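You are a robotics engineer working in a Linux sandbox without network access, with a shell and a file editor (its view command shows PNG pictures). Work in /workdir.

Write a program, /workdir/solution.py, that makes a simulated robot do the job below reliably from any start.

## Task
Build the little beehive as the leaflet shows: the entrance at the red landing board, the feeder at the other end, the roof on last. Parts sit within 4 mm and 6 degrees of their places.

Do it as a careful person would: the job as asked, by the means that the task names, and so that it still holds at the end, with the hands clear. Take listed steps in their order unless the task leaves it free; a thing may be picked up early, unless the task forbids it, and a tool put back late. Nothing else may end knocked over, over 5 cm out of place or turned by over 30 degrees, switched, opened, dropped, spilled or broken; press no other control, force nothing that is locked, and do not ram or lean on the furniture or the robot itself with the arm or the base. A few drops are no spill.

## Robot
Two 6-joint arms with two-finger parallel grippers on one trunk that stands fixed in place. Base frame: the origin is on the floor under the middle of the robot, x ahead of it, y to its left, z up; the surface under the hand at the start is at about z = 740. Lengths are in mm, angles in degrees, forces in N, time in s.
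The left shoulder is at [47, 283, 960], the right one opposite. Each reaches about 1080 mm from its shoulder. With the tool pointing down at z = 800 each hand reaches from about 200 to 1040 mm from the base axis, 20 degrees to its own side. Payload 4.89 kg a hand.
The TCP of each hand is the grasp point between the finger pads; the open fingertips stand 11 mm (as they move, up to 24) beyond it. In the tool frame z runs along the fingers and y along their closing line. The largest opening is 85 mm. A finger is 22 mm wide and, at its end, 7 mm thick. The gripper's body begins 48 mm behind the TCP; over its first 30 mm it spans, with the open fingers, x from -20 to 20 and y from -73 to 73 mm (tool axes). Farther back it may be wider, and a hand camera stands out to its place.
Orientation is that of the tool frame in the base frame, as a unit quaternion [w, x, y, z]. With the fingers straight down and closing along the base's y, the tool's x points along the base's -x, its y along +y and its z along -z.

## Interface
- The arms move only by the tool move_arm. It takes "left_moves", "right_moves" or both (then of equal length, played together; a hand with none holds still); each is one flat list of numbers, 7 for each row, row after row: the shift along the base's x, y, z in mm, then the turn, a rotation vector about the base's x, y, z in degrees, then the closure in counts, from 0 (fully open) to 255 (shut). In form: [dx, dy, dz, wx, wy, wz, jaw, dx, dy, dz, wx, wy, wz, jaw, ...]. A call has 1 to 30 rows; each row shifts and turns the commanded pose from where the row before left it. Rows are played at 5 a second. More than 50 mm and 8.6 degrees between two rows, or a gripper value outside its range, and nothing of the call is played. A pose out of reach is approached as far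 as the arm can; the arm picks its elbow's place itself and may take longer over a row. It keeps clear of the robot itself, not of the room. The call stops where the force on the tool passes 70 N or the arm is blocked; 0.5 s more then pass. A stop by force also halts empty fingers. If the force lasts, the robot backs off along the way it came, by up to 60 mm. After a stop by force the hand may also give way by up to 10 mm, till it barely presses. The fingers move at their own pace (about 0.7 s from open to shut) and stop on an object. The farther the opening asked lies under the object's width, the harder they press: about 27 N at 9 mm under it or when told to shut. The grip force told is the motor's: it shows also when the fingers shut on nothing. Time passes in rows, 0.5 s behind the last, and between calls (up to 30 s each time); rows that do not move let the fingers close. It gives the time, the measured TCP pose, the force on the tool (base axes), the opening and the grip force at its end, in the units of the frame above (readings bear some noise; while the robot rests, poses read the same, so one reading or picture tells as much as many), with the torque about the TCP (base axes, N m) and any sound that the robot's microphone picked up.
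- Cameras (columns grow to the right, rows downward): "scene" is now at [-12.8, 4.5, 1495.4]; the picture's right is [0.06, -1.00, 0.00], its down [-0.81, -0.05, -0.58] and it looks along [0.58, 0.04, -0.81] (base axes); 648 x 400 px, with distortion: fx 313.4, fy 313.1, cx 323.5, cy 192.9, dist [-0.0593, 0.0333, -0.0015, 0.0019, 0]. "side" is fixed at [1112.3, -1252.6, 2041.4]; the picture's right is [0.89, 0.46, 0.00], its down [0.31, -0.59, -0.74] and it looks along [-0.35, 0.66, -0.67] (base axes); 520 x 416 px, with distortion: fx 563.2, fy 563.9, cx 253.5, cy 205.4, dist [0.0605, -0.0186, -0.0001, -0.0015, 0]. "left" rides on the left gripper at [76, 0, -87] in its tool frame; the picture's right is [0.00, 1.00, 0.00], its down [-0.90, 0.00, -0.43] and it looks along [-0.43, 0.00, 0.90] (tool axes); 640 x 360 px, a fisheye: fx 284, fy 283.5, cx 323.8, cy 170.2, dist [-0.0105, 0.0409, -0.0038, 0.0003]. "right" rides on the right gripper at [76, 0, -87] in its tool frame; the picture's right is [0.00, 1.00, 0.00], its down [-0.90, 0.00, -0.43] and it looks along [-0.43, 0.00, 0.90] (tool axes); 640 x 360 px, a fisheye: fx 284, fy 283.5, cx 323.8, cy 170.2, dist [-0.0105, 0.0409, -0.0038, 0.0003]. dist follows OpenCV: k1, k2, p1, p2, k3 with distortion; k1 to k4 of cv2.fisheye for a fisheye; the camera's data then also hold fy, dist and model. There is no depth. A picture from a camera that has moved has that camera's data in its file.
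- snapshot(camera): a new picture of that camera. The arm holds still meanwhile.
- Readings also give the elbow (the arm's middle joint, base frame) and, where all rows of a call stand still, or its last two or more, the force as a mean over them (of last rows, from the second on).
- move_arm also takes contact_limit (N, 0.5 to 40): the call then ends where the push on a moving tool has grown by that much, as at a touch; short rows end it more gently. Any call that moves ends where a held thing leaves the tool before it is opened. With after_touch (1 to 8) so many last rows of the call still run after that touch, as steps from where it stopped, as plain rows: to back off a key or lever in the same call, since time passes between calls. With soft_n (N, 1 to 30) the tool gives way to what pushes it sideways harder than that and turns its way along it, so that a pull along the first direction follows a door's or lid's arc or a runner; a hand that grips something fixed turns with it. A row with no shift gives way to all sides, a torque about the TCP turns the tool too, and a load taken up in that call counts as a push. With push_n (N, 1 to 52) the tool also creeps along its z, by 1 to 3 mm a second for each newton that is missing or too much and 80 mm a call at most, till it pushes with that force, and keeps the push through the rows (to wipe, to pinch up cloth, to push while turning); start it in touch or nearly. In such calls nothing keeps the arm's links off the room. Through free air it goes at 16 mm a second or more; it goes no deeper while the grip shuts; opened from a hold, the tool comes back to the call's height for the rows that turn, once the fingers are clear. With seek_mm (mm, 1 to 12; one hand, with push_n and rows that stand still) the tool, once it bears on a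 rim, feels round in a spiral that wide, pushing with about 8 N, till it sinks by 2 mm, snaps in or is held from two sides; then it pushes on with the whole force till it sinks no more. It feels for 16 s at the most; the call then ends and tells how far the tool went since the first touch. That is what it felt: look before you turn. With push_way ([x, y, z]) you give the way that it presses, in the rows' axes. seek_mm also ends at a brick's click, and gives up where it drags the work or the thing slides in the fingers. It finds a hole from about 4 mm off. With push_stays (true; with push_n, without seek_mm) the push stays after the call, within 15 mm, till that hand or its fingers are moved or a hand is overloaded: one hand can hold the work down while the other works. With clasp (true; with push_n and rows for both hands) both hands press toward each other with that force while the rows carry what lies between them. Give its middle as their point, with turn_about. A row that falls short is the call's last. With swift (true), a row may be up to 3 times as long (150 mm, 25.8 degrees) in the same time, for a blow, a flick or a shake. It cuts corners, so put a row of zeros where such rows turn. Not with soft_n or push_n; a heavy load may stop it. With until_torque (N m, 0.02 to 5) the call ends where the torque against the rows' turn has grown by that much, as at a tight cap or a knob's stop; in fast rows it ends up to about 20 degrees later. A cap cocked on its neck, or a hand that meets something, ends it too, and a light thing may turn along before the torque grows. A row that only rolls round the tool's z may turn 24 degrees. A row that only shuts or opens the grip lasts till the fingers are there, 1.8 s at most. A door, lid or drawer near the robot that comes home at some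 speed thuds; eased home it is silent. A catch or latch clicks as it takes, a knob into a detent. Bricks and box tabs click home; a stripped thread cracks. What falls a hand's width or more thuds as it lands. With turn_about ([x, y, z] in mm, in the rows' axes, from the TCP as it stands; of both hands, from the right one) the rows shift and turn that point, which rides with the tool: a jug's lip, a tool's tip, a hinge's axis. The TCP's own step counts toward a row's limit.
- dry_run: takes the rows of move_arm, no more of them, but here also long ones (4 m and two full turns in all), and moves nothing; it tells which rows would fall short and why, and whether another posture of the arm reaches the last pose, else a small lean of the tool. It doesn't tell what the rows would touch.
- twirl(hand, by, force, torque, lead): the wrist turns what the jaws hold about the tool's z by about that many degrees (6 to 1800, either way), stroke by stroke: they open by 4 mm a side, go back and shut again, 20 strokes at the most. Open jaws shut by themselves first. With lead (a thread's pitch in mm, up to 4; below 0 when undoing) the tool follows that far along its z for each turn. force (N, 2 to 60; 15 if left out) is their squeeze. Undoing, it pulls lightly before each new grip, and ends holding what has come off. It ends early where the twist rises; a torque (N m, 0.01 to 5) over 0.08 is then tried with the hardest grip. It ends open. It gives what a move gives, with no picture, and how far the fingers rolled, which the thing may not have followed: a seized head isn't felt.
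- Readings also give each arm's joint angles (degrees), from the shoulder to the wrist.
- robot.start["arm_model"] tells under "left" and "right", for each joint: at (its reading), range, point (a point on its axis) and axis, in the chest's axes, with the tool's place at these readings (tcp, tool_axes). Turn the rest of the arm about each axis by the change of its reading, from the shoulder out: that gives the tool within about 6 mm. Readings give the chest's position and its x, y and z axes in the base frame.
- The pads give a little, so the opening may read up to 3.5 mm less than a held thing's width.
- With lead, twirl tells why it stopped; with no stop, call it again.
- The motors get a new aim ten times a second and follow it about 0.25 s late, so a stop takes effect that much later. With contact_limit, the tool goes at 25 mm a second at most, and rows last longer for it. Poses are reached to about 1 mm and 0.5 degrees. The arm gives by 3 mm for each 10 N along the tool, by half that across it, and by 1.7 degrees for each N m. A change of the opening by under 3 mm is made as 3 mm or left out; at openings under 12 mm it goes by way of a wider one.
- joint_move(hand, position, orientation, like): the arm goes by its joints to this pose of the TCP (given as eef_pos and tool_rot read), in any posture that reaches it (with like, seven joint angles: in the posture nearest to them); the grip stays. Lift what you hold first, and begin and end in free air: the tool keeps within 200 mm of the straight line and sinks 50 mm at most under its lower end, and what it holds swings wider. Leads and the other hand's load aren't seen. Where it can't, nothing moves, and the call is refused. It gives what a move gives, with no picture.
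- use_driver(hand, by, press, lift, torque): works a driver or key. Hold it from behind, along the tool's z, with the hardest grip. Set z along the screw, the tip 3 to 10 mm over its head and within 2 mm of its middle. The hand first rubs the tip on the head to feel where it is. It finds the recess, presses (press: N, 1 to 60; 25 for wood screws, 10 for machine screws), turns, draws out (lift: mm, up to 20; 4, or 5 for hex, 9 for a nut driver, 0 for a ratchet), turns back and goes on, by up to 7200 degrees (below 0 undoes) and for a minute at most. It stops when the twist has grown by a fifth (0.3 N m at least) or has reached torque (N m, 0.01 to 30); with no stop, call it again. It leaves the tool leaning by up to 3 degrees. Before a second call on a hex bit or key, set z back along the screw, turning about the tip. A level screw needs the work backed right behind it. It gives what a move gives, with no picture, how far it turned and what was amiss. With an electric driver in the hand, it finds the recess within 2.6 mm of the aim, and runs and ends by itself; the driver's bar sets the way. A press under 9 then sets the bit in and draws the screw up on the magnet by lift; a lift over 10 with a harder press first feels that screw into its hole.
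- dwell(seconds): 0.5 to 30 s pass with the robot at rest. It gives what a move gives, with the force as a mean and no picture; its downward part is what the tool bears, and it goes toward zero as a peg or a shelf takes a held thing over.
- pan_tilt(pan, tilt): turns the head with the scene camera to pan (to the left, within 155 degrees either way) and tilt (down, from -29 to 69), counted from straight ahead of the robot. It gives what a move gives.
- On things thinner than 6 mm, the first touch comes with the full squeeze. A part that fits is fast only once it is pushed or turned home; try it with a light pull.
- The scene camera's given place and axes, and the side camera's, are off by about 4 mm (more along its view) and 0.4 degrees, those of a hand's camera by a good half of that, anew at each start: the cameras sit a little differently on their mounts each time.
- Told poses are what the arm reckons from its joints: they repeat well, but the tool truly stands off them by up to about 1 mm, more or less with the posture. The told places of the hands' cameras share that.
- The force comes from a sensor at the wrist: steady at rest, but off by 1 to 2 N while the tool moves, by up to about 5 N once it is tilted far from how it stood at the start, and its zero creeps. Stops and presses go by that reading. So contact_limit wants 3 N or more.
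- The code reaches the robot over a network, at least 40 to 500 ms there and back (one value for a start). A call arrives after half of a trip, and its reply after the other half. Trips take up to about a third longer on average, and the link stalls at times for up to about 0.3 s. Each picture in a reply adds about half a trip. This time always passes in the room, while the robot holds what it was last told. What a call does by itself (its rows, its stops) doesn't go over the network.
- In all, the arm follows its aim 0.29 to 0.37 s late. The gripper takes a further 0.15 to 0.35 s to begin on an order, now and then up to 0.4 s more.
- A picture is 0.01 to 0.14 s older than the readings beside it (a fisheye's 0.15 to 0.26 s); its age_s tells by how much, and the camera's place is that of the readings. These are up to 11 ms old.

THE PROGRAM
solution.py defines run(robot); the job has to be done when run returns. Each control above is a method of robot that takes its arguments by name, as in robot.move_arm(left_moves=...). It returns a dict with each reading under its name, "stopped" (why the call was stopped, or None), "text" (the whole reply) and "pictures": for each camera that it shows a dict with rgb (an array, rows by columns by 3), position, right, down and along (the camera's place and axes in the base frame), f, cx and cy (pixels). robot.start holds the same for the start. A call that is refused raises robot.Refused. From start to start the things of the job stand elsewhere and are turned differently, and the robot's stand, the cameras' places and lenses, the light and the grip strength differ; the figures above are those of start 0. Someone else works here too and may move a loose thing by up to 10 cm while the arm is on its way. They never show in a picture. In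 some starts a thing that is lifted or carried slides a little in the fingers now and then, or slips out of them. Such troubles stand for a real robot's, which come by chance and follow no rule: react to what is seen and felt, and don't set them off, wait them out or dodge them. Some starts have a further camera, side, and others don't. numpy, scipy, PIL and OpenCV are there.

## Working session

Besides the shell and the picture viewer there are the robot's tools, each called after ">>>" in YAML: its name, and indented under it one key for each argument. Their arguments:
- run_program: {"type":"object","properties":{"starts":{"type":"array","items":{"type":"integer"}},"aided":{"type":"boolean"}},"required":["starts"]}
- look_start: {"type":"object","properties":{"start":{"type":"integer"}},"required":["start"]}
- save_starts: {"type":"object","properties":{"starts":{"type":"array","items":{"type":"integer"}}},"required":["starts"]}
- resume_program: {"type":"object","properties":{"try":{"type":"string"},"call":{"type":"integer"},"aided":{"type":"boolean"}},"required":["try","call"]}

Start 0 reads:
clock: 0.0
left_eef_pos: [631.5, 233.4, 1067.8]
left_tool_rot: [0.001, 0.001, 1.0, 0.0]
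left_wrist_force: [0.0, 0.0, 0.0]
left_ft_torque: [0.0, 0.0, 0.0]
left_grip_width: 85.2
left_grip_force: 0.1
left_joint angles: [5.2, 13.5, 0.0, 85.9, 99.4, 90.0, 5.1]
left_elbow: [157.7, 404.1, 1373.1]
right_eef_pos: [650.0, -285.6, 1034.6]
right_tool_rot: [0.0, 0.0, 1.0, 0.0]
right_wrist_force: [0.0, 0.0, 0.0]
right_ft_torque: [0.0, 0.0, 0.0]
right_grip_width: 85.2
right_grip_force: 0.2
right_joint angles: [0.0, 14.9, 0.0, 88.9, 103.9, 90.0, 0.1]
right_elbow: [169.0, -412.9, 1370.8]
chest position: [-0.1, -0.0, 960.1]
chest axes: [[1.0, -0.0002, 0.0], [0.0002, 1.0, 0.0], [0.0, 0.0, 1.0]]
head pan, tilt: [3.5, 54.4]
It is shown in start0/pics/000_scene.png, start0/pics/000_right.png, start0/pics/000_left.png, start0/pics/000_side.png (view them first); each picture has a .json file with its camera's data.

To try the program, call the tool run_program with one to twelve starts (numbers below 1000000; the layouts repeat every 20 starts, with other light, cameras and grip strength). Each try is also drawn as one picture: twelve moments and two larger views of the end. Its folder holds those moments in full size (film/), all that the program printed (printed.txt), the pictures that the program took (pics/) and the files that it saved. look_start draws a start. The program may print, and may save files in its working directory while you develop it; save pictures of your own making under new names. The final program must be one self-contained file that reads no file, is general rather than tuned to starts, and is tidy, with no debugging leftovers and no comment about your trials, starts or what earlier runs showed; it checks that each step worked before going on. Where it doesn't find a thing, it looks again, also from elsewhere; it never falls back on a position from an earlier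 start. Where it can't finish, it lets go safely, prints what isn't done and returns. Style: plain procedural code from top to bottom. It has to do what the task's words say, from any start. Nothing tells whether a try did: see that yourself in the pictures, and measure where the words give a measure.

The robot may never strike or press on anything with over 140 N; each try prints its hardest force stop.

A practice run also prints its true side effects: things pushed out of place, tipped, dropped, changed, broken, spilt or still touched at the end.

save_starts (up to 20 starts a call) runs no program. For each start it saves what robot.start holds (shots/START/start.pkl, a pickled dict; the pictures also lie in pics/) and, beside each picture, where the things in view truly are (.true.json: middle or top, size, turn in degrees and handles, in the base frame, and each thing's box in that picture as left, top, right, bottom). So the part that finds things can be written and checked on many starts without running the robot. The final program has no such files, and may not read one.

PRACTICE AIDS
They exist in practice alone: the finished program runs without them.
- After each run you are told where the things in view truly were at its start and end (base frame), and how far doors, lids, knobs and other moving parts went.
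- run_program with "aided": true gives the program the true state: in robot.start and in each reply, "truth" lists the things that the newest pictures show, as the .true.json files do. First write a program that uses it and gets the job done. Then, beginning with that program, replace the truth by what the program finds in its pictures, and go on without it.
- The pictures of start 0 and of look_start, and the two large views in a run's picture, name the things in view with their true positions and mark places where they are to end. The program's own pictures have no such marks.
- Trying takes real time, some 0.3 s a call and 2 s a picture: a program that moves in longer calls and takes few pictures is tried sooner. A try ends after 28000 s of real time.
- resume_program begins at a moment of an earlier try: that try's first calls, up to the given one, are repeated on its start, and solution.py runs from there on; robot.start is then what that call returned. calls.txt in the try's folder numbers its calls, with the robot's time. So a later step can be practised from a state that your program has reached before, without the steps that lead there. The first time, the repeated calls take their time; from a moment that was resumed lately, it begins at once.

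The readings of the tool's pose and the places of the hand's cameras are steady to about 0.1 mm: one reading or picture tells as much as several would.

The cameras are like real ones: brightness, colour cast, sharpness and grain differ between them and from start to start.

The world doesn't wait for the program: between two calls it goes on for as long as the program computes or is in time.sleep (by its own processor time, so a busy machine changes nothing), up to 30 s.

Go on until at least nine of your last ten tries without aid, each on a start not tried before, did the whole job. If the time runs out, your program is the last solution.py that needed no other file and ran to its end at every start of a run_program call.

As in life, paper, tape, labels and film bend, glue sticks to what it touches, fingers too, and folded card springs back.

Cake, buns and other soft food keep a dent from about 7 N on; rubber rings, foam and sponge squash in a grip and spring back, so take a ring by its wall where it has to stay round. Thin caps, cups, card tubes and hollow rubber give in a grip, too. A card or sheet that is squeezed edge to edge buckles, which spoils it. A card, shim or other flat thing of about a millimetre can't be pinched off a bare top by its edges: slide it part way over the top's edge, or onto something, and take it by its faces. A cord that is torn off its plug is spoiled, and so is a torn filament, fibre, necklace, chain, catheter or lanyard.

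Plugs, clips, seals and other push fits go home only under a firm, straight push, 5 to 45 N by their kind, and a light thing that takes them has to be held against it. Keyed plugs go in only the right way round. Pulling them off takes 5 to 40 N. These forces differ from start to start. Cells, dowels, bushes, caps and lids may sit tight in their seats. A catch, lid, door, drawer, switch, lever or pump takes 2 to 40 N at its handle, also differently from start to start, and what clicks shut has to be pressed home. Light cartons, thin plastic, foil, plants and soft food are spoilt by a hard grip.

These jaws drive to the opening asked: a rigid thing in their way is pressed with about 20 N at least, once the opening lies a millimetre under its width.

```bash
cd /workdir; ls -laR . | head -50; cat start0/pics/*.json; nproc; free -g
```

```text
.:
total 16
drwxr-xr-x  4 agent agent 4096 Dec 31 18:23 .
drwxr-xr-x 22 root  root  4096 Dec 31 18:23 ..
drwxr-xr-x  2 agent agent 4096 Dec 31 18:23 pics
drwxr-xr-x  3 agent agent 4096 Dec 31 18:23 start0

./pics:
total 8
drwxr-xr-x 2 agent agent 4096 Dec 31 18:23 .
drwxr-xr-x 4 agent agent 4096 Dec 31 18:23 ..

./start0:
total 12
drwxr-xr-x 3 agent agent 4096 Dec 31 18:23 .
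drwxr-xr-x 4 agent agent 4096 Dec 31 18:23 ..
drwxr-xr-x 2 agent agent 4096 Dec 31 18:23 pics

./start0/pics:
total 1352
drwxr-xr-x 2 agent agent   4096 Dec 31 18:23 .
drwxr-xr-x 3 agent agent   4096 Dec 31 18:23 ..
-rw-r--r-- 1 agent agent    272 Jan  1  1970 000_left.json
-rw-r--r-- 1 agent agent 352866 Jan  1  1970 000_left.png
-rw-r--r-- 1 agent agent    271 Jan  1  1970 000_right.json
-rw-r--r-- 1 agent agent 319394 Jan  1  1970 000_right.png
-rw-r--r-- 1 agent agent    273 Jan  1  1970 000_scene.json
-rw-r--r-- 1 agent agent 345616 Jan  1  1970 000_scene.png
-rw-r--r-- 1 agent agent    277 Jan  1  1970 000_side.json
-rw-r--r-- 1 agent agent 335336 Jan  1  1970 000_side.png
{"position": [555.9, 234.3, 1154.9], "right": [0.0028, 1.0, -0.0006], "down": [0.9024, -0.0023, 0.4308], "along": [0.4308, -0.0018, -0.9024], "f": 284.0, "cx": 323.8, "cy": 170.2, "fy": 283.5, "dist": [-0.0105, 0.0409, -0.0038, 0.0003], "model": "fisheye", "age_s": 0.245}{"position": [574.0, -286.1, 1121.4], "right": [0.001, 1.0, -0.0002], "down": [0.9028, -0.0009, 0.4301], "along": [0.4301, -0.0007, -0.9028], "f": 284.0, "cx": 323.8, "cy": 170.2, "fy": 283.5, "dist": [-0.0105, 0.0409, -0.0038, 0.0003], "model": "fisheye", "age_s": 0.17}{"position": [-12.8, 4.5, 1495.4], "right": [0.0609, -0.9981, 0.0], "down": [-0.8118, -0.0495, -0.5818], "along": [0.5807, 0.0354, -0.8133], "f": 313.4, "cx": 323.5, "cy": 192.9, "fy": 313.1, "dist": [-0.0593, 0.0333, -0.0015, 0.0019, 0], "model": "radial", "age_s": 0.049}{"position": [1112.3, -1252.6, 2041.4], "right": [0.8859, 0.464, 0.0], "down": [0.3098, -0.5915, -0.7445], "along": [-0.3454, 0.6595, -0.6677], "f": 563.2, "cx": 253.5, "cy": 205.4, "fy": 563.9, "dist": [0.0605, -0.0186, -0.0001, -0.0015, 0], "model": "radial", "age_s": 0.064}2
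               total        used        free      shared  buff/cache   available
Mem:               3           0           3           0           0           3
Swap:              0           0           0
```

View /workdir/start0/pics/000_scene.png

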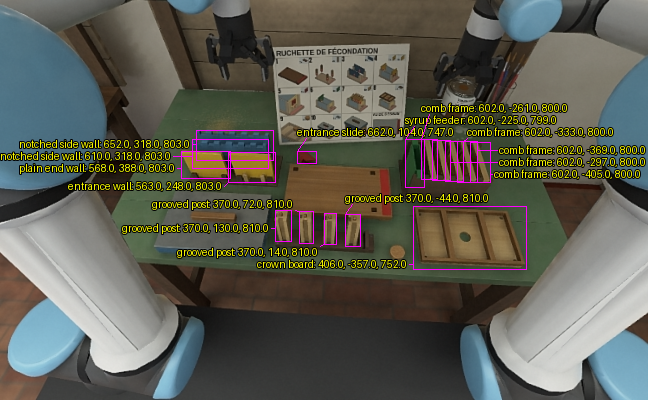

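View /workdir/start0/pics/000_right.png

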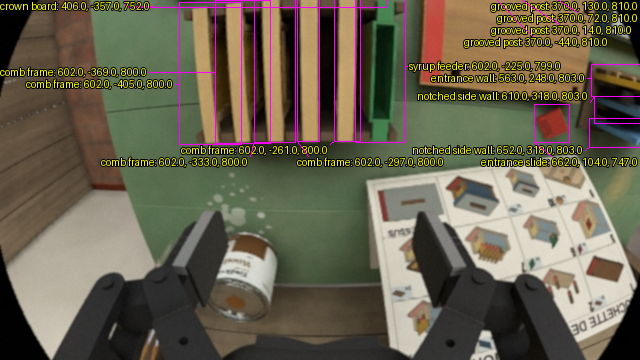

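View /workdir/start0/pics/000_left.png

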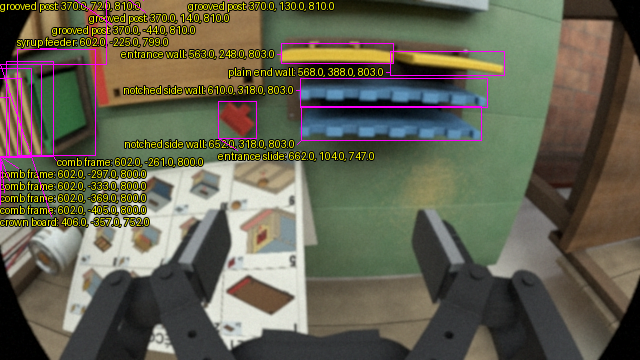

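View /workdir/start0/pics/000_side.png

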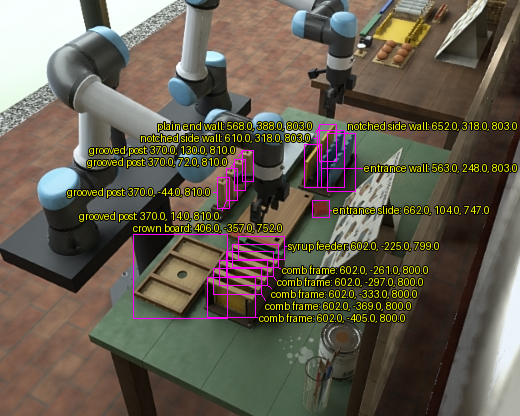

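>>> save_starts:
  starts: [0,1,2,3,4,5,6,7,8,9,10,11,12,13,14,15,16,17,18,19]

```text
shots/0: start.pkl, pics/000_scene.true.json, pics/000_right.true.json, pics/000_left.true.json, pics/000_side.true.json
shots/1: start.pkl, pics/000_scene.true.json, pics/000_right.true.json, pics/000_left.true.json, pics/000_side.true.json
shots/2: start.pkl, pics/000_scene.true.json, pics/000_right.true.json, pics/000_left.true.json, pics/000_side.true.json
shots/3: start.pkl, pics/000_scene.true.json, pics/000_right.true.json, pics/000_left.true.json, pics/000_side.true.json
shots/4: start.pkl, pics/000_scene.true.json, pics/000_right.true.json, pics/000_left.true.json, pics/000_side.true.json
shots/5: start.pkl, pics/000_scene.true.json, pics/000_right.true.json, pics/000_left.true.json, pics/000_side.true.json
shots/6: start.pkl, pics/000_scene.true.json, pics/000_right.true.json, pics/000_left.true.json, pics/000_side.true.json
shots/7: start.pkl, pics/000_scene.true.json, pics/000_right.true.json, pics/000_left.true.json, pics/000_side.true.json
shots/8: start.pkl, pics/000_scene.true.json, pics/000_right.true.json, pics/000_left.true.json, pics/000_side.true.json
shots/9: start.pkl, pics/000_scene.true.json, pics/000_right.true.json, pics/000_left.true.json, pics/000_side.true.json
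shots/10: start.pkl, pics/000_scene.true.json, pics/000_right.true.json, pics/000_left.true.json, pics/000_side.true.json
shots/11: start.pkl, pics/000_scene.true.json, pics/000_right.true.json, pics/000_left.true.json, pics/000_side.true.json
shots/12: start.pkl, pics/000_scene.true.json, pics/000_right.true.json, pics/000_left.true.json, pics/000_side.true.json
shots/13: start.pkl, pics/000_scene.true.json, pics/000_right.true.json, pics/000_left.true.json, pics/000_side.true.json
shots/14: start.pkl, pics/000_scene.true.json, pics/000_right.true.json, pics/000_left.true.json, pics/000_side.true.json
shots/15: start.pkl, pics/000_scene.true.json, pics/000_right.true.json, pics/000_left.true.json, pics/000_side.true.json
shots/16: start.pkl, pics/000_scene.true.json, pics/000_right.true.json, pics/000_left.true.json, pics/000_side.true.json
shots/17: start.pkl, pics/000_scene.true.json, pics/000_right.true.json, pics/000_left.true.json, pics/000_side.true.json
shots/18: start.pkl, pics/000_scene.true.json, pics/000_right.true.json, pics/000_left.true.json, pics/000_side.true.json
shots/19: start.pkl, pics/000_scene.true.json, pics/000_right.true.json, pics/000_left.true.json, pics/000_side.true.json
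```

```bash
cd /workdir; ls -R shots/0; for f in shots/0/pics/*scene.true.json; do python3 -c "
import json,sys
d=json.load(open('$f'))
print(type(d))
for t in (d if isinstance(d,list) else d.items()): print(t)
"; done; python3 -c "
import pickle
d=pickle.load(open('shots/0/start.pkl','rb'))
for k,v in d.items():
    if k!='pictures': print(k,':',v)
for k,v in d['pictures'].items(): print(k,{a:(b if a!='rgb' else b.shape) for a,b in v.items()})
"; python3 -V; python3 -c "import cv2,scipy,numpy;print(cv2.__version__,scipy.__version__,numpy.__version__)"; pip list 2>/dev/null
```

```text
shots/0:
pics
start.pkl

shots/0/pics:
000_left.json
000_left.png
000_left.true.json
000_right.json
000_right.png
000_right.true.json
000_scene.json
000_scene.png
000_scene.true.json
000_side.json
000_side.png
000_side.true.json
<class 'dict'>
('time_s', 0.0)
('things', [{'name': 'grooved post', 'centre': [370.0, 130.0, 810.0], 'size': [28.0, 28.0, 135.0], 'yaw': -90.0, 'tilt': 0, 'foot_top_z': [742.0, 877.0], 'box': [275, 210, 291, 241]}, {'name': 'grooved post', 'centre': [370.0, 72.0, 810.0], 'size': [28.0, 28.0, 135.0], 'yaw': -90.0, 'tilt': 0, 'foot_top_z': [742.0, 877.0], 'box': [299, 211, 313, 243]}, {'name': 'grooved post', 'centre': [370.0, 14.0, 810.0], 'size': [28.0, 28.0, 135.0], 'yaw': -90.0, 'tilt': 0, 'foot_top_z': [742.0, 877.0], 'box': [324, 213, 336, 244]}, {'name': 'grooved post', 'centre': [370.0, -44.0, 810.0], 'size': [28.0, 28.0, 135.0], 'yaw': -90.0, 'tilt': 0, 'foot_top_z': [742.0, 877.0], 'box': [345, 214, 360, 246]}, {'name': 'notched side wall', 'centre': [652.0, 318.0, 803.0], 'size': [219.0, 10.0, 110.0], 'yaw': -90.0, 'tilt': 0, 'foot_top_z': [748.0, 858.0], 'box': [196, 130, 273, 160]}, {'name': 'notched side wall', 'centre': [610.0, 318.0, 803.0], 'size':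 [219.0, 10.0, 110.0], 'yaw': -90.0, 'tilt': 0, 'foot_top_z': [748.0, 858.0], 'box': [192, 139, 268, 168]}, {'name': 'plain end wall', 'centre': [568.0, 388.0, 803.0], 'size': [117.0, 10.0, 110.0], 'yaw': -90.0, 'tilt': 0, 'foot_top_z': [748.0, 858.0], 'box': [181, 151, 230, 178]}, {'name': 'entrance wall', 'centre': [563.0, 248.0, 803.0], 'size': [117.0, 20.0, 110.0], 'yaw': -90.0, 'tilt': 0, 'foot_top_z': [748.0, 858.0], 'box': [228, 152, 275, 182]}, {'name': 'entrance slide', 'centre': [662.0, 104.0, 747.0], 'size': [50.0, 22.0, 46.0], 'yaw': -134.0, 'tilt': 56, 'foot_top_z': [726.0, 769.0], 'box': [297, 151, 316, 163]}, {'name': 'syrup feeder', 'centre': [602.0, -225.0, 799.0], 'size': [24.0, 144.0, 94.0], 'yaw': -90.0, 'tilt': 0, 'foot_top_z': [752.0, 846.0], 'box': [405, 139, 424, 187]}, {'name': 'comb frame', 'centre': [602.0, -261.0, 800.0], 'size': [16.0, 144.0, 92.0], 'yaw': -90.0, 'tilt': 0, 'foot_top_z': [754.0, 846.0], 'box': [421, 139, 437, 179]}, {'name': 'comb frame', 'centre': [602.0, -297.0, 800.0], 'size': [16.0, 144.0, 92.0], 'yaw': -90.0, 'tilt': 0, 'foot_top_z': [754.0, 846.0], 'box': [432, 140, 450, 180]}, {'name': 'comb frame', 'centre': [602.0, -333.0, 800.0], 'size': [16.0, 144.0, 92.0], 'yaw': -90.0, 'tilt': 0, 'foot_top_z': [754.0, 846.0], 'box': [445, 141, 463, 181]}, {'name': 'comb frame', 'centre': [602.0, -369.0, 800.0], 'size': [16.0, 144.0, 92.0], 'yaw': -90.0, 'tilt': 0, 'foot_top_z': [754.0, 846.0], 'box': [457, 141, 477, 182]}, {'name': 'comb frame', 'centre': [602.0, -405.0, 800.0], 'size': [16.0, 144.0, 92.0], 'yaw': -90.0, 'tilt': 0, 'foot_top_z': [754.0, 846.0], 'box': [470, 142, 490, 182]}, {'name': 'crown board', 'centre': [406.0, -357.0, 752.0], 'size': [264.0, 162.0, 24.0], 'yaw': -89.0, 'tilt': 0, 'foot_top_z': [740.0, 764.0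], 'box': [413, 206, 526, 269]}])
stopped : None
text : clock: 0.0
left_eef_pos: [631.5, 233.4, 1067.8]
left_tool_rot: [0.001, 0.001, 1.0, 0.0]
left_wrist_force: [0.0, 0.0, 0.0]
left_ft_torque: [0.0, 0.0, 0.0]
left_grip_width: 85.2
left_grip_force: 0.1
left_joint angles: [5.2, 13.5, 0.0, 85.9, 99.4, 90.0, 5.1]
left_elbow: [157.7, 404.1, 1373.1]
right_eef_pos: [650.0, -285.6, 1034.6]
right_tool_rot: [0.0, 0.0, 1.0, 0.0]
right_wrist_force: [0.0, 0.0, 0.0]
right_ft_torque: [0.0, 0.0, 0.0]
right_grip_width: 85.2
right_grip_force: 0.2
right_joint angles: [0.0, 14.9, 0.0, 88.9, 103.9, 90.0, 0.1]
right_elbow: [169.0, -412.9, 1370.8]
chest position: [-0.1, -0.0, 960.1]
chest axes: [[1.0, -0.0002, 0.0], [0.0002, 1.0, 0.0], [0.0, 0.0, 1.0]]
head pan, tilt: [3.5, 54.4]
clock : 0.0
left_eef_pos : [631.5, 233.4, 1067.8]
left_tool_rot : [0.001, 0.001, 1.0, 0.0]
left_wrist_force : [0.0, 0.0, 0.0]
left_ft_torque : [0.0, 0.0, 0.0]
left_grip_width : 85.2
left_grip_force : 0.1
left_joint angles : [5.2, 13.5, 0.0, 85.9, 99.4, 90.0, 5.1]
left_elbow : [157.7, 404.1, 1373.1]
right_eef_pos : [650.0, -285.6, 1034.6]
right_tool_rot : [0.0, 0.0, 1.0, 0.0]
right_wrist_force : [0.0, 0.0, 0.0]
right_ft_torque : [0.0, 0.0, 0.0]
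right_grip_width : 85.2
right_grip_force : 0.2
right_joint angles : [0.0, 14.9, 0.0, 88.9, 103.9, 90.0, 0.1]
right_elbow : [169.0, -412.9, 1370.8]
chest position : [-0.1, -0.0, 960.1]
chest axes : [[1.0, -0.0002, 0.0], [0.0002, 1.0, 0.0], [0.0, 0.0, 1.0]]
head pan, tilt : [3.5, 54.4]
arm_model : {'left': {'at': [5.18, 13.45, 0.0, 85.86, 99.38, 89.98, 5.07], 'range': [[-170.0, 170.0], [-95.0, 112.0], [0.0, 0.0], [2.0, 164.0], [-66.0, 273.0], [-170.0, 170.0], [-175.0, 175.0]], 'point': [[60.0, 420.0, 0.0], [47.5, 282.6, 0.0], [47.5, 282.6, 0.0], [157.9, 404.1, 413.3], [543.1, 369.2, 349.9], [531.6, 242.7, 349.9], [631.3, 233.6, 250.0]], 'axis': [[0.0, 0.0, -1.0], [0.0903, 0.9959, 0.0], [0.0, 0.0, 0.0], [0.0903, 0.9959, 0.0], [-0.0903, -0.9959, 0.0], [0.9959, -0.0903, 0.001], [-0.001, 0.0004, 1.0]], 'slides': [False, False, False, False, False, False, False], 'tcp': [631.5, 233.6, 107.9], 'tool_axes': [[-1.0, 0.0019, -0.001], [0.0019, 1.0, -0.0004], [0.001, -0.0004, -1.0]]}, 'right': {'at': [0.05, 14.93, 0.0, 88.94, 103.87, 90.01, 0.08], 'range': [[-170.0, 170.0], [-95.0, 112.0], [0.0, 0.0], [2.0, 164.0], [-66.0, 273.0], [-170.0, 170.0], [-175.0, 175.0]], 'point': [[60.0, -420.0, 0.0], [59.9, -282.0, 0.0], [59.9, -282.0, 0.0], [169.5, -412.9, 410.6], [550.1, -412.6, 316.6], [550.0, -285.6, 316.6], [650.0, -285.5, 216.6]], 'axis': [[0.0, 0.0, 1.0], [-0.0008, 1.0, 0.0], [0.0, 0.0, 0.0], [-0.0008, 1.0, 0.0], [0.0008, -1.0, 0.0], [-1.0, -0.0008, 0.0001], [-0.0001, -0.0002, -1.0]], 'slides': [False, False, False, False, False, False, False], 'tcp': [650.0, -285.6, 74.6], 'tool_axes': [[-1.0, 0.0005, 0.0001], [0.0005, 1.0, -0.0002], [-0.0001, -0.0002, -1.0]]}}
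scene {'position': array([ -12.8,    4.5, 1495.4]), 'right': array([ 0.0609, -0.9981,  0.    ]), 'down': array([-0.8118, -0.0495, -0.5818]), 'along': array([ 0.5807,  0.0354, -0.8133]), 'f': 313.4, 'cx': 323.5, 'cy': 192.9, 'fy': 313.1, 'dist': array([-0.0593,  0.0333, -0.0015,  0.0019,  0.    ]), 'model': 'radial', 'age_s': 0.049, 'rgb': (400, 648, 3)}
right {'position': array([ 574. , -286.1, 1121.4]), 'right': array([ 1.e-03,  1.e+00, -2.e-04]), 'down': array([ 9.028e-01, -9.000e-04,  4.301e-01]), 'along': array([ 4.301e-01, -7.000e-04, -9.028e-01]), 'f': 284.0, 'cx': 323.8, 'cy': 170.2, 'fy': 283.5, 'dist': array([-0.0105,  0.0409, -0.0038,  0.0003]), 'model': 'fisheye', 'age_s': 0.17, 'rgb': (360, 640, 3)}
left {'position': array([ 555.9,  234.3, 1154.9]), 'right': array([ 2.8e-03,  1.0e+00, -6.0e-04]), 'down': array([ 0.9024, -0.0023,  0.4308]), 'along': array([ 0.4308, -0.0018, -0.9024]), 'f': 284.0, 'cx': 323.8, 'cy': 170.2, 'fy': 283.5, 'dist': array([-0.0105,  0.0409, -0.0038,  0.0003]), 'model': 'fisheye', 'age_s': 0.245, 'rgb': (360, 640, 3)}
side {'position': array([ 1112.3, -1252.6,  2041.4]), 'right': array([0.8859, 0.464 , 0.    ]), 'down': array([ 0.3098, -0.5915, -0.7445]), 'along': array([-0.3454,  0.6595, -0.6677]), 'f': 563.2, 'cx': 253.5, 'cy': 205.4, 'fy': 563.9, 'dist': array([ 0.0605, -0.0186, -0.0001, -0.0015,  0.    ]), 'model': 'radial', 'age_s': 0.064, 'rgb': (416, 520, 3)}
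Python 3.13.15
4.12.0 1.16.1 2.3.5
```

```bash
cd /workdir; mkdir -p v; python3 -c "
import cv2,numpy as np
for g in range(0,20,4):
    ims=[]
    for s in range(g,g+4):
        im=cv2.imread(f'shots/{s}/pics/000_scene.png')[20:320,80:570]
        im=cv2.resize(im,None,fx=2,fy=2,interpolation=cv2.INTER_CUBIC)
        cv2.putText(im,str(s),(10,40),0,1.2,(0,255,255),2)
        ims.append(im)
    cv2.imwrite(f'v/m{g}.png',np.vstack([np.hstack(ims[:2]),np.hstack(ims[2:])]))
"
```

```text
(no output)
```

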